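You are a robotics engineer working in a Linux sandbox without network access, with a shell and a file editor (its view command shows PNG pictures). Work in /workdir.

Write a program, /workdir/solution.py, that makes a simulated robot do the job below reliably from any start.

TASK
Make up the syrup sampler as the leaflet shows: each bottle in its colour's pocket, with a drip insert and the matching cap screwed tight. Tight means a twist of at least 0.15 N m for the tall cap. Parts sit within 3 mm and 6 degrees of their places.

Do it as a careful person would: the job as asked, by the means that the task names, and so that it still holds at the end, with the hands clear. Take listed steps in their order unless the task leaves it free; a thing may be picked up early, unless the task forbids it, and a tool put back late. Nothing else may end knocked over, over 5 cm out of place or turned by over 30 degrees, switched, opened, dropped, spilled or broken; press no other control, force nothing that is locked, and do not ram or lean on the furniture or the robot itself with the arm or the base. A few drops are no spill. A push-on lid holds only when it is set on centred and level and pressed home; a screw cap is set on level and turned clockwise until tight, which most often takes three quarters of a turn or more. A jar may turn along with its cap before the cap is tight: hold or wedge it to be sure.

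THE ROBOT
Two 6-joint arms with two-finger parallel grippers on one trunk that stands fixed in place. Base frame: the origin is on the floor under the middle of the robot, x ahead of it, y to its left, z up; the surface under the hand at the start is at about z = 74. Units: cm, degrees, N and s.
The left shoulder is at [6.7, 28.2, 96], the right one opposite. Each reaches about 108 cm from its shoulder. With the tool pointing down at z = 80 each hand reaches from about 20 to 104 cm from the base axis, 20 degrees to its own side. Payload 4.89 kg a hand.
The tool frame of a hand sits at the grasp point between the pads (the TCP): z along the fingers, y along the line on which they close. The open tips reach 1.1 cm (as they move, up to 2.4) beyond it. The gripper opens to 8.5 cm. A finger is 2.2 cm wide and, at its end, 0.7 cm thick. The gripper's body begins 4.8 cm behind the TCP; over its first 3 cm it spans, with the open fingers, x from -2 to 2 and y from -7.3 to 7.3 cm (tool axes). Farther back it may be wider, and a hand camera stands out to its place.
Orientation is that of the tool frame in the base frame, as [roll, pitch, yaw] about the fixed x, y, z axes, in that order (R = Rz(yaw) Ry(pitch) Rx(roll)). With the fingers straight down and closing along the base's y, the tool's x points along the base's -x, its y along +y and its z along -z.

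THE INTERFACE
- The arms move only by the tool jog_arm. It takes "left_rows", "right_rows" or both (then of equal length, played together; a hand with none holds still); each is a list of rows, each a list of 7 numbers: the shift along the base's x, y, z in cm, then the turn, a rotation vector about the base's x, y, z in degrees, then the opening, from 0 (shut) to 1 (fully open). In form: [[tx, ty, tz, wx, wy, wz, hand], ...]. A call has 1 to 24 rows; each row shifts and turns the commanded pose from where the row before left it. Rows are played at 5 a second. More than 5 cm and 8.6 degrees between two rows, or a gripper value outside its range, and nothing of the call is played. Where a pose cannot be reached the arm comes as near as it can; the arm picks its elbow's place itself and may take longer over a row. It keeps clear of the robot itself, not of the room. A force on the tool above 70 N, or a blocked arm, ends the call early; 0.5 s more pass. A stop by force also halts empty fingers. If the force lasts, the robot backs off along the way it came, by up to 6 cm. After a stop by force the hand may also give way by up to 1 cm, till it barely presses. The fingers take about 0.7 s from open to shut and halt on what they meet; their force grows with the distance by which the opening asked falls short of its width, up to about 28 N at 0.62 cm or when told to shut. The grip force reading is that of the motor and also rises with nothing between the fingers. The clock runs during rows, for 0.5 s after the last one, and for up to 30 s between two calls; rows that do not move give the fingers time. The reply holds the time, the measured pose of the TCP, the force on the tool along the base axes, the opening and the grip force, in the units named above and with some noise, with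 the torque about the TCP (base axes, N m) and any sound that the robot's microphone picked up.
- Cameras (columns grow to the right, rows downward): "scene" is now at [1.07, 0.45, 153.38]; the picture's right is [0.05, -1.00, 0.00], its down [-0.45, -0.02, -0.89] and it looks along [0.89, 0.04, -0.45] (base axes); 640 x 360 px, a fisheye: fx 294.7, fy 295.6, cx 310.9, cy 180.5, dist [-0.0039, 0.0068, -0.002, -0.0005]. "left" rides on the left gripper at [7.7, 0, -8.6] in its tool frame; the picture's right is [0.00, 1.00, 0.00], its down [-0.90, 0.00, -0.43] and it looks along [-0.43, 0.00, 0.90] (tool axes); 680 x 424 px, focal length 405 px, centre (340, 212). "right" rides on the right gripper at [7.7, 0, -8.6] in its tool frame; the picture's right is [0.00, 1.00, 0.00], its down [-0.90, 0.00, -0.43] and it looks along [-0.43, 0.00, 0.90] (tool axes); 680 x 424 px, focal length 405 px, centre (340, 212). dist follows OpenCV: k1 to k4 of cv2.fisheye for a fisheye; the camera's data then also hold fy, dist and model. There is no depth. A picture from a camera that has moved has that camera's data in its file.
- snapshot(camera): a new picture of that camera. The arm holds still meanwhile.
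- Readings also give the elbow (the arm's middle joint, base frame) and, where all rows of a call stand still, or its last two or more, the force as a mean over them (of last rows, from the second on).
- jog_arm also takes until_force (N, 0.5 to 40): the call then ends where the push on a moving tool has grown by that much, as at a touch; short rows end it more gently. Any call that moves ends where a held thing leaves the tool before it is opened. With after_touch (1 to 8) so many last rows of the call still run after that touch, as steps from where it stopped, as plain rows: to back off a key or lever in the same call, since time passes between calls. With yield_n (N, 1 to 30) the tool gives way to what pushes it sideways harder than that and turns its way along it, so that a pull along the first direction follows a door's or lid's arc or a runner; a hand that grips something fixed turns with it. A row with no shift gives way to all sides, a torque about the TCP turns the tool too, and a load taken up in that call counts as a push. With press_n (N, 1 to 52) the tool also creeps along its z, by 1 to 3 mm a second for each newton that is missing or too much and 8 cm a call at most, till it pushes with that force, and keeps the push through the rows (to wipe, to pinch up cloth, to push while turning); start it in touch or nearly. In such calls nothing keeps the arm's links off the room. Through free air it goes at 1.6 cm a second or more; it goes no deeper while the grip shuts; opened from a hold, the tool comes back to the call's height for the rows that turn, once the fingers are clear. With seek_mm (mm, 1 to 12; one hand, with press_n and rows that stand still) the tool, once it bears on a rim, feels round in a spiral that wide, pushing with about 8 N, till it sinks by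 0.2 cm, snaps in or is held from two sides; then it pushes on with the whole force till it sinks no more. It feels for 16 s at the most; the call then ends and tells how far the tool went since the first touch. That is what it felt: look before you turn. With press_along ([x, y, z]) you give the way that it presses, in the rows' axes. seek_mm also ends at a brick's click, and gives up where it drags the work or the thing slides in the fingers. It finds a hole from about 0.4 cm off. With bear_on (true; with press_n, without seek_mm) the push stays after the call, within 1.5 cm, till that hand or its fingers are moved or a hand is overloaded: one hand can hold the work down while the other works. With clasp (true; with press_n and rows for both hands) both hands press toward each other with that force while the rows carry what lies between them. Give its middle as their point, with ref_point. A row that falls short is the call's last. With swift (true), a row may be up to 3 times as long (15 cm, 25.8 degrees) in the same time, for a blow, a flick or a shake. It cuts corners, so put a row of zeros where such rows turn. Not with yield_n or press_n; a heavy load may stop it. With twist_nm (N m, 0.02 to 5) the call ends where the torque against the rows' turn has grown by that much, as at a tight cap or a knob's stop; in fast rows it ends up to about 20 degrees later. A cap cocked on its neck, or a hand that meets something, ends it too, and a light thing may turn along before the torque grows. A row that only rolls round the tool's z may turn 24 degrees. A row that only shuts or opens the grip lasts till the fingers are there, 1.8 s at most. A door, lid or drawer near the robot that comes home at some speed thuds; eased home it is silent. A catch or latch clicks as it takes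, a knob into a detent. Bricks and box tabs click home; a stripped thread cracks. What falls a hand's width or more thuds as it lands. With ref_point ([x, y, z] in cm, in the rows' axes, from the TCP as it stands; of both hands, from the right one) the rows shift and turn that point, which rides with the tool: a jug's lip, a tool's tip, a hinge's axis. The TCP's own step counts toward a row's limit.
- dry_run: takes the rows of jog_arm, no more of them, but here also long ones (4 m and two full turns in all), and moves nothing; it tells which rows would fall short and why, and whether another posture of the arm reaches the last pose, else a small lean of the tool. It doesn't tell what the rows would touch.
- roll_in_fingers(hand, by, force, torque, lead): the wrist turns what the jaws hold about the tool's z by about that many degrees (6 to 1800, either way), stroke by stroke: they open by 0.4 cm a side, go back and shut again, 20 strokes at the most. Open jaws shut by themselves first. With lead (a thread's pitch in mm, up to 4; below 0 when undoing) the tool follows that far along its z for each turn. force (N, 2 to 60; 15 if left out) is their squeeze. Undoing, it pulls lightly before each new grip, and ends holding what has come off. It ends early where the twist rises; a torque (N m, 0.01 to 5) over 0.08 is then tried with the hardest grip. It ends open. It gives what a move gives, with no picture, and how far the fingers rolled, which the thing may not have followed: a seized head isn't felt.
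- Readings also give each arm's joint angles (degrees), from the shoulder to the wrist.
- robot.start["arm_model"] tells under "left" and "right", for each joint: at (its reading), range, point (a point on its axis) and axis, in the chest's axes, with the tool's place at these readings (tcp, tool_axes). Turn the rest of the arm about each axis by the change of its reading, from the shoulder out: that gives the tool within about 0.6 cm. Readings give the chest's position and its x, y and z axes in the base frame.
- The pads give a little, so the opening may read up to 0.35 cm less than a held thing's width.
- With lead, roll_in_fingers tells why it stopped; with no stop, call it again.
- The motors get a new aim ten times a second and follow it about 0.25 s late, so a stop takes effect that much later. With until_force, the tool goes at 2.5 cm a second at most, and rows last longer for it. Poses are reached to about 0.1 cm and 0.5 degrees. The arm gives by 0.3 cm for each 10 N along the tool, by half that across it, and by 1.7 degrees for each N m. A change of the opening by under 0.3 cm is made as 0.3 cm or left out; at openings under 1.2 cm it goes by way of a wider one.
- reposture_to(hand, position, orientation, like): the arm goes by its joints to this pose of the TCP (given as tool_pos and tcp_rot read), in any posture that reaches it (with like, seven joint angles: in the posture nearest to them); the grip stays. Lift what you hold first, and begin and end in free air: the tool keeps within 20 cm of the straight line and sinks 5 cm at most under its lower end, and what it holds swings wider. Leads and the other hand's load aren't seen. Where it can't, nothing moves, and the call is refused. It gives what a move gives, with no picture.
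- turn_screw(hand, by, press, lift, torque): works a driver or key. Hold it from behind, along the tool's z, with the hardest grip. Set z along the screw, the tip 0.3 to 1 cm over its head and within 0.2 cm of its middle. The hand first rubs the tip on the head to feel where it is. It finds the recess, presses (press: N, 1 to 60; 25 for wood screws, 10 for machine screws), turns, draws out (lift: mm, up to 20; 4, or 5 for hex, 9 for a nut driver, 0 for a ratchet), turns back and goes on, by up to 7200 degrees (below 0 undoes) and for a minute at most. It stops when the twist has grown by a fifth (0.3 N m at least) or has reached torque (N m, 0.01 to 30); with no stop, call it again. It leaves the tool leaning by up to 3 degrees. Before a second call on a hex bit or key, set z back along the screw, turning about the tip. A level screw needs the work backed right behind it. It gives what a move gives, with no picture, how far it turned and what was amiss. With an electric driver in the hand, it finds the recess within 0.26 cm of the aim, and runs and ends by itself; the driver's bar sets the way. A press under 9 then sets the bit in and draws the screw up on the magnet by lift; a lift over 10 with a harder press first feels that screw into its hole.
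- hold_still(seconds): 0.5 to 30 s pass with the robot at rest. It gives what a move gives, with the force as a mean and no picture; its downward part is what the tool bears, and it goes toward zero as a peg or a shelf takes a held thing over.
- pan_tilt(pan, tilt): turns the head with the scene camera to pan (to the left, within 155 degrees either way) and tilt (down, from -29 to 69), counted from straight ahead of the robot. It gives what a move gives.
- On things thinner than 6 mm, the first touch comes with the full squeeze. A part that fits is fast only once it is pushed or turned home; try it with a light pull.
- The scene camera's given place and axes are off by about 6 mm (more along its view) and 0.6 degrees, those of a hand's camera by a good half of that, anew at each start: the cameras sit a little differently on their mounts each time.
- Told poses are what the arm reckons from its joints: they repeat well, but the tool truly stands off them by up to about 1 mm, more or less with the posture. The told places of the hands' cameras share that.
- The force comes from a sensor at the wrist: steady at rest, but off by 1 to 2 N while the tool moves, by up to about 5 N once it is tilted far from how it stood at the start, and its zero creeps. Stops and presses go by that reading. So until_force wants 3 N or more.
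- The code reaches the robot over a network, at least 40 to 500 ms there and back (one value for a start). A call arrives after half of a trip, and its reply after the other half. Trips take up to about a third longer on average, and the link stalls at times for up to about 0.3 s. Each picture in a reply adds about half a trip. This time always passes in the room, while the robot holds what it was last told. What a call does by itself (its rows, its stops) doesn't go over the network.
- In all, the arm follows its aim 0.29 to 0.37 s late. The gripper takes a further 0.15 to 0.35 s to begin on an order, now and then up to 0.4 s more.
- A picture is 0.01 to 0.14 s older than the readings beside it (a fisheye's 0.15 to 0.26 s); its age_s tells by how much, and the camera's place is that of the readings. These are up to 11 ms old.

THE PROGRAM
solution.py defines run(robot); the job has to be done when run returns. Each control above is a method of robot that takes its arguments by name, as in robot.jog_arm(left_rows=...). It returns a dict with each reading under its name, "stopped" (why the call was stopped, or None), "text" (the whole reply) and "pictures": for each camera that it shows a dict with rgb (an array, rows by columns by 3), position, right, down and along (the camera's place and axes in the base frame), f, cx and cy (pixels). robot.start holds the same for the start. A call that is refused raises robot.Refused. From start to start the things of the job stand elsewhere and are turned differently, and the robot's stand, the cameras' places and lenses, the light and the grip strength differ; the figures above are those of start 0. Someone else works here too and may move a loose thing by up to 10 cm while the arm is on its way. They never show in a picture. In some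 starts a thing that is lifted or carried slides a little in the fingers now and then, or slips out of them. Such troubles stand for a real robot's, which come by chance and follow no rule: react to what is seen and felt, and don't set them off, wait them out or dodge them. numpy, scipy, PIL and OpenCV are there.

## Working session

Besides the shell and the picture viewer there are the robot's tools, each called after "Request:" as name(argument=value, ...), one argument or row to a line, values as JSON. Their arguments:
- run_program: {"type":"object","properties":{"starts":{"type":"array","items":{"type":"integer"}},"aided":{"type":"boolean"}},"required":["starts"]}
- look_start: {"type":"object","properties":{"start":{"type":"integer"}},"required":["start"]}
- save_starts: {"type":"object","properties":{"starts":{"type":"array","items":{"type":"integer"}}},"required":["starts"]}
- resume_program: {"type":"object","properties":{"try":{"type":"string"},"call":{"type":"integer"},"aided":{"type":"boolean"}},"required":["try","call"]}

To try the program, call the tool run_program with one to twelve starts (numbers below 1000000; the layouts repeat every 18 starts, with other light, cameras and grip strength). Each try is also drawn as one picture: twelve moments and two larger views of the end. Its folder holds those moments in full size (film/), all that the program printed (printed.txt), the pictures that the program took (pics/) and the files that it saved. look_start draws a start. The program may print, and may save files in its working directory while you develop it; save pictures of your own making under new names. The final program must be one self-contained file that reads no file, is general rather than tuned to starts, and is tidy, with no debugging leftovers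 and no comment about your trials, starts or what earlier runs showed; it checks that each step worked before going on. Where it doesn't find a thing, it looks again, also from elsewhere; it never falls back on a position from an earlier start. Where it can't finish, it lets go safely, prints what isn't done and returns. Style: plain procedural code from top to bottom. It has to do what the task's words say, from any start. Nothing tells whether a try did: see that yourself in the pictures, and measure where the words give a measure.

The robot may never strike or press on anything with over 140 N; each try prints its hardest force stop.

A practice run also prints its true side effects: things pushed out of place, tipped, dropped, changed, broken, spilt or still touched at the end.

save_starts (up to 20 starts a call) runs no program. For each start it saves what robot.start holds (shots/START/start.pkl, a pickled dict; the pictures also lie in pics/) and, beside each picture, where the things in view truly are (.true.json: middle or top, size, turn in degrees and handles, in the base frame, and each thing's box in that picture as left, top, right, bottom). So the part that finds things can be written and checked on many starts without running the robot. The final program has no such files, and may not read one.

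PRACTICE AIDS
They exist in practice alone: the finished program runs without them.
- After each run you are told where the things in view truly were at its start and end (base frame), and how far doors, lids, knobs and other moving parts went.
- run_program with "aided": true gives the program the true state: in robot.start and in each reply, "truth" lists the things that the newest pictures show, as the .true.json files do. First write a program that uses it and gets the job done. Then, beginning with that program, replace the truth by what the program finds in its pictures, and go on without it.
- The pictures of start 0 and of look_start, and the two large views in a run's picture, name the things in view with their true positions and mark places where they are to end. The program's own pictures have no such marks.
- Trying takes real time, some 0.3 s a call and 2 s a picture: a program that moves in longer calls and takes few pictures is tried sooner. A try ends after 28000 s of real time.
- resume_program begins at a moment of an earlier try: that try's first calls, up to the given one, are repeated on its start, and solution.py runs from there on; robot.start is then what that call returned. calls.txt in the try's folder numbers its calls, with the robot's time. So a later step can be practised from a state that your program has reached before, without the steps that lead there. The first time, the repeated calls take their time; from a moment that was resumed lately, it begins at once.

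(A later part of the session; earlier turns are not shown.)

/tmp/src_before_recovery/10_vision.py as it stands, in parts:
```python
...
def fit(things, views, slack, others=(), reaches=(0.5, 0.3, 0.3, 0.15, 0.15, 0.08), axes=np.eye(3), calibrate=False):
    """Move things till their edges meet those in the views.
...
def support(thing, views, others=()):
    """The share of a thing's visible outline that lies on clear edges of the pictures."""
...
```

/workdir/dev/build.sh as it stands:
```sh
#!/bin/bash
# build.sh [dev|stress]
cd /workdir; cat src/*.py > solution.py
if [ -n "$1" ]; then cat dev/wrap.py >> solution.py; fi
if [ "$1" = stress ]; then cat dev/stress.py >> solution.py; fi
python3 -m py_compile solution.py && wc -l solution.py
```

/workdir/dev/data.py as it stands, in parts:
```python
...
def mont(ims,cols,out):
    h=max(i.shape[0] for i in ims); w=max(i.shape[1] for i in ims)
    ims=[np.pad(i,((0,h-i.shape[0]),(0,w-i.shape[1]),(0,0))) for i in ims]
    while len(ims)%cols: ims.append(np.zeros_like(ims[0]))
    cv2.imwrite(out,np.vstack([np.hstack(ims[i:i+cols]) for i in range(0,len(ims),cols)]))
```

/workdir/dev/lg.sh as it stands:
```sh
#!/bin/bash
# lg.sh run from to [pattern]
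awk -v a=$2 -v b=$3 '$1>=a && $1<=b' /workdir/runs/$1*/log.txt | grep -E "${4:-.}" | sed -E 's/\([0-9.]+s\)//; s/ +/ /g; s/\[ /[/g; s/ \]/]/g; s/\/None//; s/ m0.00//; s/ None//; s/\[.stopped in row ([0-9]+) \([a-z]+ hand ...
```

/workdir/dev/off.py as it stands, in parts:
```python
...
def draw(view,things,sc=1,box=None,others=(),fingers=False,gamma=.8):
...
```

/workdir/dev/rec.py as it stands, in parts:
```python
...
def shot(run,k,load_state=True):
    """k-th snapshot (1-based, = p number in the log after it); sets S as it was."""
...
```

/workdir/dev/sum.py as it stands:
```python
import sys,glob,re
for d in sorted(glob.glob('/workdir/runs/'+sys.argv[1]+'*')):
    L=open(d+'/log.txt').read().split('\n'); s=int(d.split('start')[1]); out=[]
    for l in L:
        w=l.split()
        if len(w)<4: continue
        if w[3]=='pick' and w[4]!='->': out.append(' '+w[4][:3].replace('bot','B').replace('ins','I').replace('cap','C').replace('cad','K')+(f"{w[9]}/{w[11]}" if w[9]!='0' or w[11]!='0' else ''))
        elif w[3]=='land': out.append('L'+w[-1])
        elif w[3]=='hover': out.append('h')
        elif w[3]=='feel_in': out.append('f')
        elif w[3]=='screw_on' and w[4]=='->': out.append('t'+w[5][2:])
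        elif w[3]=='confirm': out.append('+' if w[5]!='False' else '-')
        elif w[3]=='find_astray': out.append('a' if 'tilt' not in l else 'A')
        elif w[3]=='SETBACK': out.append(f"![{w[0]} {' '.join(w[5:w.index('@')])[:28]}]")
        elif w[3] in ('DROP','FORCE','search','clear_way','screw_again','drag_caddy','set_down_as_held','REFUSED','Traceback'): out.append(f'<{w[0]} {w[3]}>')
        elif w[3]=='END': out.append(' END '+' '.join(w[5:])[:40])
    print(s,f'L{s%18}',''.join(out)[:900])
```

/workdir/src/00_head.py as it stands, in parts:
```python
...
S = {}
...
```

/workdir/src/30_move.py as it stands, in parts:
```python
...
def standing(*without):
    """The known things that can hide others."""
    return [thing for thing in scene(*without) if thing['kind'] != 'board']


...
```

Request:
run_program(
  starts=[160,161,162,163,164,165,166,167],
  aided=true,
)

```text
start 160: the program ran to its end; ended at 1465 s after 706 calls; force stops 0; side effects: none; picture: runs/018_start160/film.png
truly, at the start (base frame, cm): sampler caddy middle [68.4, 9.3, 75.7], turned -130.0 degrees; square vanilla bottle middle [79.8, 42.4, 79.1], turned 177.0 degrees; drip insert middle [80.2, -19.6, 76.0], turned -5.0 degrees; square cherry bottle middle [53.2, 40.5, 79.1], turned -103.0 degrees; square mint bottle middle [73.5, 30.7, 79.1], turned -148.0 degrees; drip insert middle [58.9, -29.4, 76.0], turned -34.0 degrees; square lavender bottle middle [76.1, 55.3, 75.8], turned 171.0 degrees; square ginger bottle middle [69.8, 43.6, 79.1], turned 123.0 degrees; drip insert middle [74.4, -31.4, 76.0], turned 70.0 degrees; tall cap middle [58.3, -21.5, 76.3], turned 53.0 degrees; tall cap middle [66.6, -26.4, 76.3], turned -164.0 degrees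; tall cap middle [80.5, -13.0, 76.3], turned 4.0 degrees; tall cap middle [73.8, -20.7, 76.3], turned -130.0 degrees; tall cap middle [50.2, -12.8, 76.3], turned -173.0 degrees; bottle board middle [65.8, 38.7, 74.4], turned -91.0 degrees; cap board middle [65.4, -21.6, 74.9], turned -86.0 degrees
truly, at the end (base frame, cm): sampler caddy middle [62.5, 4.0, 75.7], turned -130.0 degrees; square vanilla bottle middle [69.6, 12.6, 79.1], turned 50.0 degrees; square cherry bottle middle [47.8, 44.9, 75.8], turned 88.0 degrees; drip insert middle [47.1, -29.4, 74.9], turned 126.0 degrees; square mint bottle middle [62.6, 4.1, 79.1], turned -130.0 degrees; drip insert middle [58.9, -29.4, 76.0], turned -34.0 degrees; square lavender bottle middle [58.9, -0.3, 79.1], turned -39.0 degrees; square ginger bottle middle [55.4, -4.5, 79.1], turned 140.0 degrees; drip insert middle [74.4, -31.4, 76.0], turned 70.0 degrees; tall cap middle [58.3, -21.5, 76.3], turned 53.0 degrees; tall cap middle [66.6, -26.4, 76.3], turned -164.0 degrees; tall cap middle [80.5, -13.0, 76.3], turned 4.0 degrees; tall cap middle [73.8, -20.7, 76.3], turned -130.0 degrees; tall cap middle [50.2, -12.8, 76.3], turned -173.0 degrees
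Setback: the part was dropped
Setback: the bottle is no longer where it was
Setback: the bottle can not be grasped where it is
Setback: the bottle can not be grasped where it is
Setback: the bottle can not be grasped where it is
Setback: the bottle can not be grasped where it is
Setback: the bottle can not be grasped where it is
Setback: the bottle can not be grasped where it is
Setback: the bottle can not be grasped where it is
Setback: the bottle can not be grasped where it is
Setback: the bottle can not be grasped where it is
Setback: the bottle can not be grasped where it is
Setback: the bottle can not be grasped where it is
Setback: the bottle can not be grasped where it is
Setback: the bottle can not be grasped where it is
Setback: the bottle can not be grasped where it is
Setback: the bottle can not be grasped where it is
Setback: the bottle can not be grasped where it is
Setback: the bottle can not be grasped where it is
Setback: the bottle can not be grasped where it is
Setback: the bottle can not be grasped where it is
Setback: the bottle can not be grasped where it is
Setback: the bottle can not be grasped where it is
Setback: the bottle can not be grasped where it is
Setback: the bottle can not be grasped where it is
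Setback: the bottle can not be grasped where it is
Setback: the bottle can not be grasped where it is
Setback: the bottle can not be grasped where it is
Setback: the bottle can not be grasped where it is
Setback: the bottle can not be grasped where it is
Setback: the bottle can not be grasped where it is
Not done: the bottle of pocket 2
Not done: the insert of pocket 1
Not done: the insert of pocket 2
Not done: the insert of pocket 3
Not done: the insert of pocket 4
Not done: the insert of pocket 5
Not done: the cap of pocket 1
Not done: the cap of pocket 2
Not done: the cap of pocket 3
Not done: the cap of pocket 4
Not done: the cap of pocket 5

start 161: the program ran to its end; ended at 2205 s after 959 calls; force stops 0; side effects: none; picture: runs/018_start161/film.png
truly, at the start (base frame, cm): sampler caddy middle [77.4, 11.5, 75.7], turned -5.0 degrees; square vanilla bottle middle [89.3, 26.6, 79.1], turned 92.0 degrees; drip insert middle [61.1, -28.4, 76.0], turned -31.0 degrees; square cherry bottle middle [62.5, 36.5, 79.1], turned -75.0 degrees; drip insert middle [59.3, -33.7, 76.0], turned -51.0 degrees; square mint bottle middle [82.2, 32.6, 79.1], turned -79.0 degrees; drip insert middle [91.5, -34.2, 75.2], turned 0.0 degrees; square lavender bottle middle [83.5, 43.9, 79.1], turned -120.0 degrees; drip insert middle [75.7, -36.6, 76.0], turned -9.0 degrees; square ginger bottle middle [75.7, 25.7, 79.1], turned 149.0 degrees; drip insert middle [88.4, -26.1, 76.0], turned -179.0 degrees; tall cap middle [75.8, -19.3, 76.3], turned -134.0 degrees; tall cap middle [55.4, -23.2, 75.4], turned 89.0 degrees; tall cap middle [80.8, -30.7, 76.3], turned 90.0 degrees; tall cap middle [61.3, -17.7, 76.3], turned -13.0 degrees; tall cap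 middle [57.7, -40.7, 75.4], turned -39.0 degrees
truly, at the end (base frame, cm): sampler caddy middle [70.0, 11.5, 75.7], turned -27.0 degrees; square vanilla bottle middle [59.9, 16.6, 79.1], turned 63.0 degrees; square cherry bottle middle [65.0, 14.0, 79.1], turned -120.0 degrees; square mint bottle middle [70.0, 11.5, 79.1], turned -120.0 degrees; square lavender bottle middle [75.0, 9.0, 79.1], turned -120.0 degrees; square ginger bottle middle [80.0, 6.5, 79.1], turned 150.0 degrees; tall cap middle [59.9, 16.6, 83.7], turned 3.0 degrees; tall cap middle [65.0, 14.0, 83.7], turned -158.0 degrees; tall cap middle [70.0, 11.5, 83.7], turned -91.0 degrees; tall cap middle [75.0, 9.0, 83.7], turned 137.0 degrees; tall cap middle [80.0, 6.5, 83.7], turned -1.0 degrees
Setback: the part was dropped
Setback: the part was dropped
Setback: the insert is not where it was
Setback: the part was dropped

start 162: the program ran to its end; ended at 2216 s after 853 calls; force stops 0; side effects: none; picture: runs/018_start162/film.png
truly, at the start (base frame, cm): sampler caddy middle [72.0, 13.7, 75.7], turned -29.0 degrees; square vanilla bottle middle [74.5, 45.2, 79.1], turned 28.0 degrees; drip insert middle [71.9, -22.7, 76.0], turned -152.0 degrees; square cherry bottle middle [72.5, 58.6, 79.1], turned 58.0 degrees; drip insert middle [72.1, -3.4, 76.0], turned -118.0 degrees; square mint bottle middle [82.6, 42.6, 79.1], turned -59.0 degrees; drip insert middle [77.4, -25.3, 75.2], turned 72.0 degrees; square lavender bottle middle [60.8, 54.8, 79.1], turned 18.0 degrees; drip insert middle [57.9, -3.8, 76.0], turned 27.0 degrees; square ginger bottle middle [84.0, 53.2, 79.1], turned 69.0 degrees; drip insert middle [54.8, -11.1, 76.0], turned -50.0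 degrees; tall cap middle [80.7, -19.6, 76.3], turned -70.0 degrees; tall cap middle [77.0, -5.4, 76.3], turned 133.0 degrees; tall cap middle [88.8, -18.9, 75.4], turned 96.0 degrees; tall cap middle [64.7, -23.6, 76.3], turned -168.0 degrees; tall cap middle [84.5, -6.7, 76.3], turned -35.0 degrees
truly, at the end (base frame, cm): sampler caddy middle [64.2, 12.4, 75.7], turned -29.0 degrees; square vanilla bottle middle [54.4, 17.8, 79.1], turned -32.0 degrees; drip insert middle [69.1, 9.7, 83.7], turned 116.0 degrees; square cherry bottle middle [59.3, 15.1, 79.1], turned -32.0 degrees; drip insert middle [54.4, 17.8, 83.7], turned -61.0 degrees; square mint bottle middle [64.2, 12.4, 79.1], turned -122.0 degrees; drip insert middle [59.3, 15.1, 83.7], turned 163.0 degrees; square lavender bottle middle [69.1, 9.7, 79.1], turned 58.0 degrees; drip insert middle [64.2, 12.4, 83.7], turned 105.0 degrees; square ginger bottle middle [74.0, 7.0, 79.1], turned -32.0 degrees; drip insert middle [74.0, 7.0, 83.7], turned -153.0 degrees; tall cap middle [54.4, 17.8, 83.7], turned 106.0 degrees; tall cap middle [59.3, 15.1, 83.7], turned -96.0 degrees; tall cap middle [64.2, 12.4, 83.7], turned 115.0 degrees; tall cap middle [69.1, 9.7, 83.7], turned 10.0 degrees; tall cap middle [74.0, 7.0, 83.7], turned 110.0 degrees
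Setback: the part was dropped
Setback: the part was dropped
Setback: the part was dropped

start 163: the program ran to its end; ended at 2340 s after 942 calls; force stops 0; side effects: none; picture: runs/018_start163/film.png
truly, at the start (base frame, cm): sampler caddy middle [72.9, 12.3, 75.7], turned -59.0 degrees; square vanilla bottle middle [77.7, 47.5, 79.1], turned 49.0 degrees; drip insert middle [85.1, -28.4, 76.0], turned -33.0 degrees; square cherry bottle middle [85.8, 35.2, 79.1], turned 148.0 degrees; drip insert middle [83.1, -7.5, 76.0], turned 66.0 degrees; square mint bottle middle [86.7, 45.8, 79.1], turned -116.0 degrees; drip insert middle [89.7, -27.1, 76.0], turned -126.0 degrees; square lavender bottle middle [65.8, 48.3, 79.1], turned 135.0 degrees; drip insert middle [76.9, -9.6, 76.0], turned -1.0 degrees; square ginger bottle middle [78.3, 36.8, 79.1], turned -140.0 degrees; drip insert middle [62.2, -20.5, 76.0], turned 9.0 degrees; tall cap middle [61.5, -25.9, 76.3], turned 95.0 degrees; tall cap middle [74.7, -32.9, 75.4], turned 13.0 degrees; tall cap middle [73.5, -25.5, 76.3], turned 6.0 degrees; tall cap middle [67.0, -17.3, 76.3], turned 163.0 degrees; tall cap middle [61.0, -12.0, 76.3], turned 73.0 degrees
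truly, at the end (base frame, cm): sampler caddy middle [71.5, 10.1, 75.7], turned -66.0 degrees; square vanilla bottle middle [67.0, 20.4, 79.1], turned 111.0 degrees; square cherry bottle middle [69.2, 15.2, 79.1], turned -69.0 degrees; square mint bottle middle [71.5, 10.1, 79.1], turned -159.0 degrees; square lavender bottle middle [73.7, 5.0, 79.1], turned -159.0 degrees; square ginger bottle middle [76.0, -0.1, 79.1], turned -69.0 degrees; tall cap middle [67.0, 20.4, 83.7], turned -85.0 degrees; tall cap middle [69.2, 15.2, 83.7], turned -40.0 degrees; tall cap middle [71.5, 10.1, 83.7], turned 160.0 degrees; tall cap middle [73.7, 5.0, 83.7], turned -133.0 degrees; tall cap middle [76.0, -0.1, 83.7], turned -116.0 degrees
Setback: the caddy is no longer where it was
Setback: the part was dropped
Setback: the part was dropped
Setback: the part was dropped

start 164: the program ran to its end; ended at 1976 s after 697 calls; force stops 0; side effects: sa insert1 on the floor; picture: runs/018_start164/film.png
truly, at the start (base frame, cm): sampler caddy middle [75.9, 10.1, 75.7], turned -127.0 degrees; square vanilla bottle middle [75.8, 38.8, 79.1], turned 116.0 degrees; drip insert middle [82.8, -30.8, 76.0], turned -107.0 degrees; square cherry bottle middle [61.4, 30.0, 79.1], turned 166.0 degrees; drip insert middle [57.5, -30.4, 75.2], turned -159.0 degrees; square mint bottle middle [88.1, 41.8, 79.1], turned -144.0 degrees; drip insert middle [64.4, -32.7, 76.0], turned -161.0 degrees; square lavender bottle middle [65.3, 43.0, 79.1], turned 100.0 degrees; drip insert middle [69.7, -23.7, 76.0], turned -98.0 degrees; square ginger bottle middle [80.1, 31.1, 79.1], turned 89.0 degrees; drip insert middle [64.4, -13.7, 76.0], turned 123.0 degrees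; tall cap middle [82.6, -21.9, 76.3], turned 68.0 degrees; tall cap middle [87.9, -33.1, 76.3], turned 22.0 degrees; tall cap middle [79.6, -16.6, 76.3], turned -107.0 degrees; tall cap middle [56.0, -21.8, 75.4], turned -87.0 degrees; tall cap middle [93.8, -28.3, 75.4], turned -94.0 degrees
truly, at the end (base frame, cm): sampler caddy middle [62.7, 11.1, 75.7], turned -107.0 degrees; square vanilla bottle middle [65.9, 21.8, 79.1], turned 73.0 degrees; drip insert middle [62.7, 11.2, 83.7], turned -153.0 degrees; square cherry bottle middle [64.3, 16.6, 79.1], turned 73.0 degrees; drip insert middle [70.6, -8.7, 0.9], turned 131.0 degrees; square mint bottle middle [62.7, 11.2, 79.1], turned 163.0 degrees; drip insert middle [66.0, 21.8, 83.7], turned -29.0 degrees; square lavender bottle middle [61.2, 5.6, 79.1], turned -17.0 degrees; drip insert middle [64.3, 16.6, 83.7], turned -162.0 degrees; square ginger bottle middle [59.6, 0.3, 79.1], turned -17.0 degrees; tall cap middle [82.6, -21.9, 76.3], turned 68.0 degrees; tall cap middle [87.9, -33.1, 76.3], turned 22.0 degrees; tall cap middle [79.6, -16.6, 76.3], turned -107.0 degrees; tall cap middle [56.0, -21.8, 75.4], turned -87.0 degrees; tall cap middle [93.8, -28.3, 75.4], turned -94.0 degrees
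Setback: the part was dropped
Setback: the part was dropped
Setback: the part was dropped
Not done: the insert of pocket 4
Not done: the cap of pocket 1
Not done: the cap of pocket 2
Not done: the cap of pocket 3
Not done: the cap of pocket 4
Not done: the cap of pocket 5

start 165: the program ran to its end; ended at 1909 s after 814 calls; force stops 0; side effects: sa insert2 on the floor; picture: runs/018_start165/film.png
truly, at the start (base frame, cm): sampler caddy middle [71.7, 21.3, 75.7], turned -165.0 degrees; square vanilla bottle middle [81.3, 45.9, 79.1], turned -27.0 degrees; square cherry bottle middle [92.9, 46.3, 75.8], turned 114.0 degrees; drip insert middle [70.0, -7.4, 76.0], turned -107.0 degrees; square mint bottle middle [80.2, 38.0, 79.1], turned -46.0 degrees; drip insert middle [86.9, -8.6, 75.2], turned -89.0 degrees; square lavender bottle middle [64.7, 61.6, 76.3], turned 177.0 degrees; drip insert middle [74.2, -22.7, 76.0], turned 96.0 degrees; square ginger bottle middle [71.0, 45.5, 79.1], turned -56.0 degrees; drip insert middle [81.0, -21.1, 76.0], turned 123.0 degrees; tall cap middle [64.4, -20.9, 76.3], turned -173.0 degrees; tall cap middle [78.7, -26.6, 76.3], turned 79.0 degrees; tall cap middle [88.9, -16.0, 75.4], turned -83.0 degrees; tall cap middle [51.0, -22.9, 75.4], turned -85.0 degrees; tall cap middle [72.7, -28.2, 76.3], turned 5.0 degrees; bottle board middle [70.8, 43.7, 74.4], turned -91.0 degrees
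truly, at the end (base frame, cm): sampler caddy middle [63.0, 13.6, 75.7], turned 131.0 degrees; square vanilla bottle middle [70.3, 5.1, 79.1], turned 44.0 degrees; drip insert middle [63.0, 13.6, 83.7], turned 85.0 degrees; square cherry bottle middle [66.8, 9.4, 79.1], turned -139.0 degrees; drip insert middle [55.6, 22.1, 83.7], turned -172.0 degrees; square mint bottle middle [63.0, 13.6, 79.1], turned 41.0 degrees; square lavender bottle middle [59.4, 17.8, 79.1], turned -139.0 degrees; square ginger bottle middle [55.7, 22.1, 79.1], turned 41.0 degrees; drip insert middle [59.4, 17.8, 83.7], turned -151.0 degrees; tall cap middle [64.4, -20.9, 76.3], turned -173.0 degrees; tall cap middle [78.7, -26.6, 76.3], turned 79.0 degrees; tall cap middle [88.9, -16.0, 75.4], turned -83.0 degrees; tall cap middle [71.9, 38.0, 76.2], turned 8.0 degrees; tall cap middle [72.7, -28.2, 76.3], turned 5.0 degrees
Setback: the part was dropped
Setback: the part was dropped
Setback: the part was dropped
Not done: the insert of pocket 2
Not done: the cap of pocket 1
Not done: the cap of pocket 2
Not done: the cap of pocket 3
Not done: the cap of pocket 4
Not done: the cap of pocket 5

start 166: the program ran to its end; ended at 2528 s after 1081 calls; force stops 0; side effects: sa insert4 on the floor; picture: runs/018_start166/film.png
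truly, at the start (base frame, cm): sampler caddy middle [80.8, 11.7, 75.7], turned 151.0 degrees; square vanilla bottle middle [82.0, 49.2, 79.1], turned -58.0 degrees; drip insert middle [85.1, -16.5, 76.0], turned 94.0 degrees; square cherry bottle middle [80.6, 34.6, 79.1], turned -116.0 degrees; drip insert middle [62.1, -23.6, 74.9], turned -99.0 degrees; square mint bottle middle [94.3, 48.9, 79.1], turned -129.0 degrees; drip insert middle [78.7, -7.6, 76.0], turned 75.0 degrees; square lavender bottle middle [67.4, 48.0, 79.1], turned -96.0 degrees; drip insert middle [92.4, -7.4, 76.0], turned -70.0 degrees; square ginger bottle middle [82.4, 41.0, 79.1], turned 60.0 degrees; drip insert middle [65.3, -11.9, 76.0], turned -8.0 degrees; tall cap middle [61.8, -18.5, 75.4], turned 83.0 degrees; tall cap middle [94.6, -15.4, 76.3], turned 96.0 degrees; tall cap middle [84.4, -7.5, 76.3], turned 96.0 degrees; tall cap middle [74.6, -16.5, 76.3], turned -20.0 degrees; tall cap middle [63.1, -7.0, 76.0], turned -59.0 degrees
truly, at the end (base frame, cm): sampler caddy middle [70.1, 12.7, 75.7], turned 122.0 degrees; square vanilla bottle middle [76.0, 3.2, 79.1], turned 32.0 degrees; drip insert middle [64.1, 22.1, 83.7], turned -93.0 degrees; square cherry bottle middle [73.1, 7.9, 79.1], turned -147.0 degrees; drip insert middle [73.1, 7.9, 83.7], turned -1.0 degrees; square mint bottle middle [70.1, 12.7, 79.1], turned 119.0 degrees; drip insert middle [79.4, -4.3, 74.9], turned -161.0 degrees; square lavender bottle middle [67.1, 17.4, 79.1], turned -145.0 degrees; drip insert middle [67.1, 17.4, 83.7], turned -159.0 degrees; square ginger bottle middle [64.1, 22.2, 79.1], turned 122.0 degrees; tall cap middle [61.8, -18.5, 75.4], turned 83.0 degrees; tall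 cap middle [94.6, -15.4, 76.3], turned 96.0 degrees; tall cap middle [84.4, -7.5, 76.3], turned 96.0 degrees; tall cap middle [74.6, -16.5, 76.3], turned -20.0 degrees; tall cap middle [63.1, -7.1, 75.9], turned -58.0 degrees
Setback: the part was dropped
Setback: the part was dropped
Setback: the part was dropped
Setback: the caddy is not where it seemed to be
Setback: the caddy is not where it seemed to be
Setback: the caddy is not where it seemed to be
Setback: the caddy is not where it seemed to be
Setback: the caddy is not where it seemed to be
Setback: the caddy is not where it seemed to be
Setback: the caddy is not where it seemed to be
Setback: the caddy is not where it seemed to be
Setback: the caddy is not where it seemed to be
Setback: the caddy is not where it seemed to be
Setback: the caddy is not where it seemed to be
Setback: the caddy is not where it seemed to be
Setback: the caddy is not where it seemed to be
Setback: the caddy is not where it seemed to be
Setback: the caddy is not where it seemed to be
Setback: the caddy is not where it seemed to be
Setback: the caddy is not where it seemed to be
Setback: the caddy is not where it seemed to be
Setback: the caddy is not where it seemed to be
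Setback: the caddy is not where it seemed to be
Setback: the caddy is not where it seemed to be
Setback: the caddy is not where it seemed to be
Setback: the caddy is not where it seemed to be
Setback: the caddy is not where it seemed to be
Setback: the caddy is not where it seemed to be
Setback: the caddy is not where it seemed to be
Setback: the caddy is not where it seemed to be
Setback: the caddy is not where it seemed to be
Not done: the insert of pocket 1
Not done: the insert of pocket 3
Not done: the cap of pocket 1
Not done: the cap of pocket 2
Not done: the cap of pocket 3
Not done: the cap of pocket 4
Not done: the cap of pocket 5

start 167: the program ran to its end; ended at 3223 s after 1420 calls; force stops 0; side effects: none; picture: runs/018_start167/film.png
truly, at the start (base frame, cm): sampler caddy middle [85.1, -1.2, 75.7], turned -31.0 degrees; square vanilla bottle middle [86.5, 28.5, 79.1], turned -179.0 degrees; drip insert middle [97.3, -34.7, 75.0], turned -110.0 degrees; square cherry bottle middle [67.2, 46.5, 75.8], turned 169.0 degrees; drip insert middle [95.3, -39.5, 76.0], turned 62.0 degrees; square mint bottle middle [93.4, 23.0, 79.1], turned -44.0 degrees; drip insert middle [66.4, -40.0, 76.0], turned -86.0 degrees; square lavender bottle middle [82.6, 18.7, 79.1], turned -134.0 degrees; drip insert middle [87.3, -30.9, 76.0], turned 158.0 degrees; square ginger bottle middle [86.8, 33.9, 79.1], turned -4.0 degrees; drip insert middle [82.0, -21.5, 75.0], turned 4.0 degrees; tall cap middle [70.5, -23.3, 76.3], turned 98.0 degrees; tall cap middle [80.9, -42.7, 76.3], turned -90.0 degrees; tall cap middle [96.0, -20.3, 75.4], turned -27.0 degrees; tall cap middle [91.9, -47.9, 75.4], turned -9.0 degrees; tall cap middle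 [71.9, -33.0, 76.3], turned -1.0 degrees
truly, at the end (base frame, cm): sampler caddy middle [68.5, 1.0, 75.7], turned -106.0 degrees; square vanilla bottle middle [71.5, 11.8, 79.1], turned -109.0 degrees; square cherry bottle middle [70.0, 6.4, 79.1], turned 71.0 degrees; square mint bottle middle [68.5, 1.0, 79.1], turned -109.0 degrees; drip insert middle [68.5, 1.0, 83.7], turned 147.0 degrees; square lavender bottle middle [67.0, -4.4, 79.1], turned -105.0 degrees; drip insert middle [67.0, -4.4, 83.7], turned 29.0 degrees; square ginger bottle middle [65.5, -9.8, 79.1], turned -19.0 degrees; tall cap middle [71.5, 11.8, 83.7], turned -115.0 degrees; tall cap middle [70.0, 6.4, 83.7], turned 55.0 degrees; tall cap middle [96.0, -20.3, 75.4], turned -27.0 degrees; tall cap middle [91.9, -47.9, 75.4], turned -9.0 degrees; tall cap middle [65.5, -9.8, 83.7], turned 130.0 degrees
Setback: the caddy is no longer where it was
Setback: the part slipped out of the fingers
Setback: the part was dropped
Setback: the part slipped out of the fingers
Setback: the part was dropped
Setback: the part was dropped
Setback: the caddy is not where it seemed to be
Setback: the caddy is not where it seemed to be
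Setback: the caddy is not where it seemed to be
Setback: the caddy is not where it seemed to be
Setback: the caddy is not where it seemed to be
Setback: the caddy is not where it seemed to be
Setback: the caddy is not where it seemed to be
Setback: the caddy is not where it seemed to be
Setback: the caddy is not where it seemed to be
Setback: the caddy is not where it seemed to be
Setback: the caddy is not where it seemed to be
Setback: the caddy is not where it seemed to be
Setback: the caddy is not where it seemed to be
Setback: the caddy is not where it seemed to be
Setback: the caddy is not where it seemed to be
Setback: the caddy is not where it seemed to be
Setback: the caddy is not where it seemed to be
Setback: the caddy is not where it seemed to be
Setback: the caddy is not where it seemed to be
Setback: the caddy is not where it seemed to be
Setback: the caddy is not where it seemed to be
Setback: the caddy is not where it seemed to be
Setback: the caddy is not where it seemed to be
Setback: the caddy is not where it seemed to be
Setback: the caddy is not where it seemed to be
Not done: the cap of pocket 3
Not done: the cap of pocket 4
```

```bash
cd /workdir && dev/build.sh >/dev/null; python3 dev/sum.py 018 | cut -c1-700; for s in 160 166 167; do echo == $s; W=190 dev/lg.sh 018_start$s 1 2000 'DROP|SETBACK|clear_way|astray|drag_caddy|check_caddy' | head -22; done
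```

```text
160 L16  KL0 Bh+ Bh+ B<160 DROP>![161 part was dropped]- Bh+ B50/41![216 bottle is no longer where it] B50/41L0 Bh+<275 clear_way>![281 bottle can not be grasped wh]<289 clear_way>![295 bottle can not be grasped wh]<303 clear_way>![309 bottle can not be grasped wh]<317 clear_way>![323 bottle can not be grasped wh]<332 clear_way>![338 bottle can not be grasped wh]<348 clear_way>![354 bottle can not be grasped wh]<363 clear_way>![369 bottle can not be grasped wh]<379 clear_way>![385 bottle can not be grasped wh]<395 clear_way>![401 bottle can not be grasped wh]<409 clear_way>![415 bottle can not be grasped wh]<424 clear_way>![430 bottle can not be grasped wh]<440 clear_way>![446 bottle can not
161 L17  KL0<81 FORCE><81 drag_caddy><94 drag_caddy> Bh+ Bh+ Bh+ Bh+ Bh+ Ih+ Ih+ Ih+ I<364 DROP>![365 part was dropped]- Ih+ I60/52L62 I20/42<451 DROP>![452 part was dropped]-![479 insert is not where it was]a<493 search>a<500 search>a<508 search>a<516 search>a<523 search> I10/51<553 DROP>![554 part was dropped]- I110/2L62 I20/42h+ Cht25<680 FORCE><680 screw_again>t25+ Cht25+ Chft26+ C60/30L0 Cht25+ C50/40L0 Cht25+ END []
162 L0  KL0 B<99 DROP>![100 part was dropped]-a Bh+<151 FORCE><151 drag_caddy><164 drag_caddy> B<183 DROP>![184 part was dropped]-A Bh+ Bh+ Bh+<296 search>A Bh+ Ih+ Ih+ Ih+ Ih+ I<466 DROP>![467 part was dropped]-<488 clear_way><497 drag_caddy><510 drag_caddy> I20/43h+ Cht25<588 FORCE><588 screw_again>t26+ Cht26+ Cht27+ Cht28+ C90/0L90 C50/40L0 Cht25+ END []
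163 L1  K![64 caddy is no longer where it ] KL0 Bh+ Bh+ Bh+<204 FORCE><204 drag_caddy><217 drag_caddy> B<232 DROP>![233 part was dropped]- Bh+ B90/1L90 B50/41L0 Bh+ I<370 DROP>![371 part was dropped]- Ih+ Ih+ Ih+ I<497 DROP>![498 part was dropped]- I110/2L62 I0/62h+<565 clear_way> CL0 I110/2L62 I20/42h+ Cht29<692 FORCE><692 screw_again>t27+ Chft27+ Cht26+ Chft25+ C50/41L0 Chft26+ END []
164 L2  KL0 Bh+ Bh+ B<159 DROP>![160 part was dropped]-A B60/31L0 Bh+ Bh+<259 FORCE><259 drag_caddy><272 drag_caddy> Bh+ I<321 DROP>![322 part was dropped]- I<357 DROP>![358 part was dropped]-a Ih+ Ih+ Ih+ I50/11L62 I20/43h+<514 search>a<522 search>a<533 search>a<539 search>a<547 search>a<554 search>a<562 search>aaa<569 search>aa<576 search>aa<583 search>aa<591 search>aa<601 search>aa<609 search>aa<617 search>a<627 search>a<634 search>a<642 search>a<650 search>a<657 search>a<665 search>a<672 search>a<680 search>a<687 search>a END [('insert', 3), ('cap', 0), ('cap', 1), 
165 L3  KL0 Bh+ Bh+<144 FORCE><144 drag_caddy><165 drag_caddy> Bh+ B40/51L0 B<233 DROP>![234 part was dropped]-A Bh+ B120/29L90 B50/41L0 Bh+ Ih+ I<405 DROP>![406 part was dropped]-a Ih+ I<471 DROP>![472 part was dropped]-a I110/2L62 I0/62h+<543 clear_way> C89/0<565 set_down_as_held> I110/2L62 I0/63h+<624 search>a<632 search>a<641 search>a<648 search>a<656 search>a<664 search>a<673 search>a<681 search>a<689 search>a<698 search>a<706 search>a<714 search>a<721 search>a<729 search>a<739 search>a<746 search>a<753 search>a<761 search>a<771 search>a<780 search>a<787 search>a<797 search>a<804 search>a END [('insert', 1), ('cap', 0), ('cap', 1), 
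166 L4  KL0 Bh+ Bh+<144 FORCE><144 drag_caddy><165 drag_caddy> Bh+ Bh+ Bh+ I<279 DROP>![280 part was dropped]- Ih+ I<345 DROP>![346 part was dropped]- I<382 DROP>![383 part was dropped]-a I10/10h+ I110/2L62 I0/62h+<476 clear_way><482 drag_caddy>![514 caddy is not where it seemed]![535 caddy is not where it seemed]![557 caddy is not where it seemed]![578 caddy is not where it seemed]![599 caddy is not where it seemed]![619 caddy is not where it seemed]![639 caddy is not where it seemed]![660 caddy is not where it seemed]![681 caddy is not where it seemed]![702 caddy is not where it seemed]![724 caddy is not where it seemed]![745 caddy is not where it seemed]![766 caddy is not where it seemed]
167 L5  K![64 caddy is no longer where it ] KL0 Bh+ Bh+ Bh+ Bh+ B50/41L0 Bh+ I![302 part slipped out of the fing]- I<333 DROP>![334 part was dropped]- I![370 part slipped out of the fing]- I20/42<405 DROP>![406 part was dropped]- I90/29L62 I20/42h+ I60/1L62 I20/42<511 DROP>![512 part was dropped]- I20/41h+ I110/2L62 I20/42h+ I110/2L62 I20/42h+ I110/2L62 I20/42h+ Cht25<760 FORCE><760 screw_again>t25+ Cht24+ Cht24+<879 FORCE><879 drag_caddy>![911 caddy is not where it seemed]![931 caddy is not where it seemed]![953 caddy is not where it seemed]![975 caddy is not where it seemed]![997 caddy is not where it seemed]![1018 caddy is not where it seemed]![1040 caddy is not where it seemed]![1060 cad
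== 160
 62 p23 155.6 check_caddy -> caddy [68.35 9.23 75.7] tilt 0 [err [-0.05 -0.07 0.] tilt 0] 
 81 p27 197.6 check_caddy -> caddy [62.46 4.05 75.7] tilt 0 [err [-0.04 0.05 -0.] tilt 0] 
 160 p47 365.2 DROP bottle [55.36 35.17 93.08] 6 19
 161 p47 366.9 SETBACK the part was dropped @ hover>travel>glide>follow
 216 p63 482.5 SETBACK the bottle is no longer where it was @ pick
 275 p79 608.5 clear_way bottle/cherry [47.83 44.91 75.86] tilt 91 m0.71 [err [0.03 0.01 0.06] tilt 90 che]
 281 p81 620.3 SETBACK the bottle can not be grasped where it is @ clear_way
 289 p84 635.9 clear_way bottle/cherry [47.83 44.91 75.83] tilt 90 m0.67 [err [0.03 0.01 0.03] tilt 90 che]
 295 p86 649.1 SETBACK the bottle can not be grasped where it is @ clear_way
 303 p89 664.3 clear_way bottle/cherry [47.84 44.9 75.82] tilt 90 m0.67 [err [0.04 -0. 0.02] tilt 90 che]
 309 p91 677.5 SETBACK the bottle can not be grasped where it is @ clear_way
 317 p94 693.0 clear_way bottle/cherry [47.83 44.9 75.83] tilt 91 m0.67 [err [0.03 -0. 0.03] tilt 90 che]
 323 p96 706.4 SETBACK the bottle can not be grasped where it is @ clear_way
 332 p99 723.6 clear_way bottle/cherry [47.84 44.91 75.83] tilt 90 m0.66 [err [0.04 0.01 0.03] tilt 90 che]
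 338 p101 736.9 SETBACK the bottle can not be grasped where it is @ clear_way
 348 p104 754.7 clear_way bottle/cherry [47.82 44.92 75.82] tilt 90 m0.67 [err [0.02 0.02 0.02] tilt 90 che]
 354 p106 768.1 SETBACK the bottle can not be grasped where it is @ clear_way
 363 p109 784.5 clear_way bottle/cherry [47.85 44.9 75.82] tilt 90 m0.67 [err [0.05 -0. 0.02] tilt 90 che]
 369 p111 797.9 SETBACK the bottle can not be grasped where it is @ clear_way
 379 p114 815.6 clear_way bottle/cherry [47.83 44.91 75.82] tilt 90 m0.66 [err [0.03 0.01 0.02] tilt 90 che]
 385 p116 829.0 SETBACK the bottle can not be grasped where it is @ clear_way
 395 p119 846.6 clear_way bottle/cherry [47.81 44.91 75.81] tilt 90 m0.67 [err [0.01 0.01 0.01] tilt 90 che]
== 166
 64 p23 172.2 check_caddy -> caddy [80.81 11.7 75.7] tilt 0 [err [0.01 0. 0.] tilt 0] 
 83 p27 215.9 check_caddy -> caddy [70.05 10.03 75.7] tilt 0 [err [0.05 0.03 0.] tilt 0] 
 144 p43 352.9 drag_caddy cap [70.83 17.67 75.55] tilt 0 [err [7.73 24.67 -0.45] tilt 21]
 165 p48 406.3 check_caddy -> caddy [75.72 5.18 75.7] tilt 0 [err [0.02 0.08 0.] tilt 0] 
 165 p48 406.3 drag_caddy -> True 
 279 p77 662.8 DROP insert [80.54 2.06 90.7] 2 25
 280 p77 664.5 SETBACK the part was dropped @ hover>travel>glide>follow
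 287 p79 676.6 check_caddy -> caddy [75.69 5.13 75.7] tilt 0 [err [-0.01 0.03 0.] tilt 0] 
 345 p96 802.0 DROP insert [80.07 -1.09 90.76] 12 19
 346 p96 803.7 SETBACK the part was dropped @ hover>travel>glide>follow
 353 p98 816.2 check_caddy -> caddy [75.7 5.13 75.7] tilt 0 [err [0. 0.03 0.] tilt 0] 
 382 p107 877.0 DROP insert [66.86 -10.53 90.75] 6 27
 383 p107 878.7 SETBACK the part was dropped @ hover>travel>glide>follow
 398 p112 908.5 find_astray -> insert None 
 476 p133 1093.8 clear_way insert [80.76 -3.46 74.91] tilt 112 m0.81 [err [0.06 0.04 0.01] tilt 112]
 482 p135 1105.9 drag_caddy insert [80.75 -3.5 74.91] tilt 112 m0.75 [err [0.05 -0. 0.01] tilt 112]
 514 p143 1196.4 SETBACK the caddy is not where it seemed to be @ check_caddy
 535 p151 1245.7 SETBACK the caddy is not where it seemed to be @ check_caddy
 557 p159 1295.9 SETBACK the caddy is not where it seemed to be @ check_caddy
 578 p167 1344.7 SETBACK the caddy is not where it seemed to be @ check_caddy
 599 p175 1393.8 SETBACK the caddy is not where it seemed to be @ check_caddy
 619 p183 1441.8 SETBACK the caddy is not where it seemed to be @ check_caddy
== 167
 61 p23 160.1 check_caddy -> caddy [85.15 -1.2 75.7] tilt 0 [err [0.05 0. 0.] tilt 0] 
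 64 p24 173.0 SETBACK the caddy is no longer where it was @ pick
 79 p29 206.3 check_caddy -> caddy [79.21 6.09 75.7] tilt 0 [err [0.01 -0.01 0.] tilt 0] 
 92 p34 234.2 check_caddy -> caddy [79.23 6.11 75.7] tilt 0 [err [0.03 0.01 0.] tilt 0] 
 110 p38 278.2 check_caddy -> caddy [68.47 0.98 75.7] tilt 0 [err [0.07 -0.02 0.] tilt 0] 
 302 p87 705.8 SETBACK the part slipped out of the fingers @ hover>travel>glide>follow>follow
 333 p96 777.2 DROP insert [74.06 -5.81 90.61] 14 24
 334 p96 779.0 SETBACK the part was dropped @ hover>travel>glide>follow
 341 p98 791.9 check_caddy -> caddy [68.48 0.97 75.7] tilt 0 [err [0.08 -0.03 0.] tilt 0] 
 370 p107 857.7 SETBACK the part slipped out of the fingers @ hover>travel>glide>follow>follow
 405 p117 940.0 DROP insert [72.41 -10.48 90.73] 21 25
 406 p117 941.8 SETBACK the part was dropped @ hover>travel>glide>follow
 413 p119 953.9 check_caddy -> caddy [68.47 0.96 75.7] tilt 0 [err [0.07 -0.04 0.] tilt 0] 
 511 p146 1166.1 DROP insert [73.45 -20.98 90.82] 13 25
 512 p146 1167.7 SETBACK the part was dropped @ hover>travel>glide>follow
 519 p148 1181.2 check_caddy -> caddy [68.46 0.99 75.7] tilt 0 [err [0.06 -0.01 0.] tilt 0] 
 879 p226 1990.6 drag_caddy cap [75.3 -4.28 75.55] tilt 0 [err [3.2 5.32 -8.15] tilt 0]
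 911 p234 2072.8 SETBACK the caddy is not where it seemed to be @ check_caddy
 931 p242 2119.2 SETBACK the caddy is not where it seemed to be @ check_caddy
 953 p250 2167.6 SETBACK the caddy is not where it seemed to be @ check_caddy
 975 p258 2216.0 SETBACK the caddy is not where it seemed to be @ check_caddy
 997 p266 2264.6 SETBACK the caddy is not where it seemed to be @ check_caddy
```

```bash
cd /workdir && cat > /tmp/q.py <<'E'
exec(open('/workdir/dev/rec.py').read())
for run,a in (('018_start166',136),('018_start167',227)):
  T=[]
  for k in range(a,a+8):
    v=shot(run,k); u=[u for u in v['truth'] if 'caddy' in u['name']][0]; c=S['caddy']; hiding=standing(c)
    d=dict(c); fit([d],[v],[0.5,0.5,1e-3,1e-3,1e-3,2],hiding)
    yaw=lambda c:round(np.degrees(np.arctan2(c['R'][1,0],c['R'][0,0])))
    print(k,v['stack'][-3:],c['p'][:2],yaw(c),'true',u['centre'][:2],u['yaw'],'sup %.2f'%support(d,[v],hiding),d['p'][:2],yaw(d))
    if k-a in (0,2,3): T.append(cv2.resize(draw(v,[c]+list(S['seated'].values()),1),None,fx=.68,fy=.68,interpolation=cv2.INTER_AREA))
  globals().setdefault('A',[]).extend(T)
mont(A,3,'/workdir/tmp/a.png')
E
python3 /tmp/q.py; W=220 dev/lg.sh 018_start166 482 496; W=220 dev/lg.sh 018_start167 879 892; grep -c . runs/018_start166/calls.txt; sed -n 484,497p runs/018_start166/calls.txt | cut -c1-200
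```

```text
136 ['look_around', 'snap', 'keep'] [70. 13.] 118 true [70.1, 12.7] 122.0 sup 0.47 [70.04 12.75] 120
137 ['look_around', 'snap', 'keep'] [70. 13.] 118 true [70.1, 12.7] 122.0 sup 0.42 [70.16 12.8 ] 120
138 ['look_from', 'snap', 'keep'] [70. 13.] 118 true [70.1, 12.7] 122.0 sup 0.48 [70.29 12.79] 119
139 ['look_around', 'snap', 'keep'] [68.53 11.59] 122 true [70.1, 12.7] 122.0 sup 0.31 [68.56 11.71] 122
140 ['look_around', 'snap', 'keep'] [68.53 11.59] 122 true [70.1, 12.7] 122.0 sup 0.31 [68.53 11.69] 122
141 ['look_from', 'snap', 'keep'] [68.53 11.59] 122 true [70.1, 12.7] 122.0 sup 0.40 [68.58 11.63] 122
142 ['look_around', 'snap', 'keep'] [68.52 11.61] 122 true [70.1, 12.7] 122.0 sup 0.31 [68.6  11.72] 122
143 ['look_around', 'snap', 'keep'] [68.52 11.61] 122 true [70.1, 12.7] 122.0 sup 0.29 [68.49 11.67] 122
227 ['look_around', 'snap', 'keep'] [68.5  1. ] -111 true [68.5, 1.0] -106.0 sup 0.27 [68.41  0.97] -111
228 ['look_around', 'snap', 'keep'] [68.5  1. ] -111 true [68.5, 1.0] -106.0 sup 0.31 [68.48  0.98] -109
229 ['look_from', 'snap', 'keep'] [68.5  1. ] -111 true [68.5, 1.0] -106.0 sup 0.44 [68.38  0.83] -112
230 ['look_around', 'snap', 'keep'] [67.27  1.27] -106 true [68.5, 1.0] -106.0 sup 0.24 [67.41  1.34] -107
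231 ['look_around', 'snap', 'keep'] [67.27  1.27] -106 true [68.5, 1.0] -106.0 sup 0.30 [67.28  1.31] -105
232 ['look_from', 'snap', 'keep'] [67.27  1.27] -106 true [68.5, 1.0] -106.0 sup 0.43 [67.25  1.3 ] -106
233 ['look_around', 'snap', 'keep'] [67.26  1.3 ] -106 true [68.5, 1.0] -106.0 sup 0.22 [67.42  1.33] -106
234 ['look_around', 'snap', 'keep'] [67.26  1.3 ] -106 true [68.5, 1.0] -106.0 sup 0.28 [67.29  1.31] -106
 482 p135 1105.9 inspect -> insert [80.75 -3.5 74.91] tilt 112 m0.75 [err [0.05 -0. 0.01] tilt 112] was [80.76 -3.46 74.91]; loose 6 
 482 p135 1105.9 drag_caddy insert [80.75 -3.5 74.91] tilt 112 m0.75 [err [0.05 -0. 0.01] tilt 112]
 483 p135 1105.9 . {} [59.01, -28.84, 113.97] roll -24.9 F [0.5, -0.5, -0.8] T [0.06, 0.06, -0.01] o 8.53 []
 484 p135 1115.6 . {} [41.84, -52.0, 113.96] roll 0.1 F [0.8, -0.6, -0.8] T [0.12, 0.1, -0.01] o 8.53 []
 485 p135 1118.4 . {} [75.71, 5.03, 94.63] roll -14.2 F [0.0, 0.0, 0.4] T [0.0, 0.01, -0.01] o 4.91 []
 486 p135 1124.2 . {} [75.7, 5.01, 92.73] roll -14.2 F [-0.2, 0.2, 0.1] T [-0.01, -0.02, 0.0] o 4.91 []
 487 p135 1125.2 . {'uf': 12} [75.69, 5.03, 88.84] roll -14.2 F [0.1, 0.1, 0.5] T [-0.02, 0.01, 0.0] o 4.91 []
 488 p135 1127.9 . {'uf': 6} [75.75, 5.12, 80.83] roll -14.3 F [-0.2, 0.2, 0.3] T [-0.03, -0.03, 0.01] o 4.91 []
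 488 p135 1132.8 creep -> -0.04 F [-0.2 0.2 0.3] 
 489 p135 1132.8 . {} [75.75, 5.13, 80.85] roll -14.3 F [-0.2, 0.2, 0.2] T [-0.06, -0.03, 0.01] o 3.59 []
 490 p135 1135.0 . {'uf': 15} [70.31, 12.45, 80.93] roll -46.6 F [3.6, -5.3, 0.3] T [-0.18, 0.04, 0.3] o 3.59 []
 491 p135 1140.7 . {'uf': 15} [70.1, 12.76, 80.93] roll -47.9 F [1.8, -5.5, 1.0] T [-0.17, -0.04, 0.5] o 3.59 []
 492 p135 1141.8 . {} [70.1, 12.76, 80.91] roll -47.9 F [0.0, -0.3, 0.2] T [0.05, 0.0, -0.01] o 4.96 []
 493 p135 1143.9 . {} [69.97, 12.88, 88.88] roll -48.4 F [0.1, -0.2, -0.5] T [0.02, 0.02, -0.02] o 4.96 []
 494 p135 1146.4 . {} [70.02, 12.87, 97.36] roll -48.4 F [-0.1, -0.1, 0.0] T [0.01, -0.01, 0.0] o 4.96 []
 495 p135 1148.5 . {} [70.26, 14.02, 97.34] roll -91.2 F [-0.1, -0.3, 0.0] T [0.03, -0.03, 0.0] o 8.53 []
 879 p226 1990.6 examine -> cap/vanilla [64.91 11.63 83.7] tilt 0 [err [0.01 0.03 0.] tilt 0] home 
 879 p226 1990.6 confirm -> True 
 879 p226 1990.6 FORCE drag
 879 p226 1990.6 drag_caddy cap [75.3 -4.28 75.55] tilt 0 [err [3.2 5.32 -8.15] tilt 0]
 880 p226 1990.6 . {} [47.71, -36.14, 114.0] roll 1.6 F [0.0, 1.8, 0.3] T [-0.26, -0.01, 0.01] o 8.51 []
 881 p226 1997.9 . {} [42.05, -52.1, 114.0] roll 0.1 F [0.3, 1.0, 0.0] T [-0.15, 0.05, 0.0] o 8.51 []
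 882 p226 1999.7 . {} [68.58, 0.9, 104.37] roll -48.4 F [-0.3, 0.4, -0.1] T [-0.06, -0.04, -0.01] o 4.93 []
 883 p226 2005.5 . {} [68.57, 0.9, 92.74] roll -48.4 F [0.0, 0.7, 0.1] T [-0.1, 0.01, 0.0] o 4.93 []
 884 p226 2007.6 . {'uf': 12} [68.57, 0.9, 88.9] roll -48.4 F [-0.4, 0.5, -0.1] T [-0.08, -0.05, 0.0] o 4.93 []
 885 p226 2010.1 . {'uf': 6} [68.57, 1.0, 80.81] roll -48.5 F [-0.4, 0.3, -0.4] T [-0.07, -0.05, 0.0] o 4.93 []
 885 p226 2015.0 creep -> -0.06 F [-0.4 0.3 -0.4] 
 886 p226 2015.0 . {} [68.57, 1.0, 80.82] roll -48.5 F [-0.2, 0.2, -0.4] T [-0.03, -0.05, 0.0] o 3.61 []
 887 p226 2017.3 . {'uf': 15} [68.46, 0.99, 80.82] roll -87.1 F [-0.3, 0.1, -0.7] T [-0.06, -0.06, 0.86] o 3.63 []
 888 p226 2019.1 . {} [68.46, 0.99, 80.82] roll -88.6 F [-0.1, -0.1, -0.8] T [0.02, -0.02, -0.02] o 4.95 []
 889 p226 2020.7 . {} [68.47, 1.0, 88.8] roll -88.6 F [-0.5, 0.7, -1.3] T [-0.1, -0.07, -0.03] o 4.95 []
 890 p226 2023.1 . {} [68.49, 1.0, 97.41] roll -88.6 F [-0.6, 0.6, -1.0] T [-0.1, -0.08, -0.03] o 4.95 []
 891 p226 2025.2 . {} [68.91, 1.85, 97.42] roll -90.6 F [-0.6, 0.3, -0.4] T [-0.05, -0.1, 0.0] o 8.51 []
1081
484 1118.4 s jog_arm
485 1124.2 s jog_arm
486 1125.2 s jog_arm
487 1127.9 s jog_arm
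488 1132.8 s jog_arm
489 1135.0 s jog_arm
490 1140.7 s jog_arm
491 1141.8 s jog_arm
492 1143.9 s jog_arm
493 1146.4 s jog_arm
494 1148.5 s jog_arm
495 1150.5 s jog_arm
496 1150.8 s snapshot
497 1152.4 s jog_arm
```

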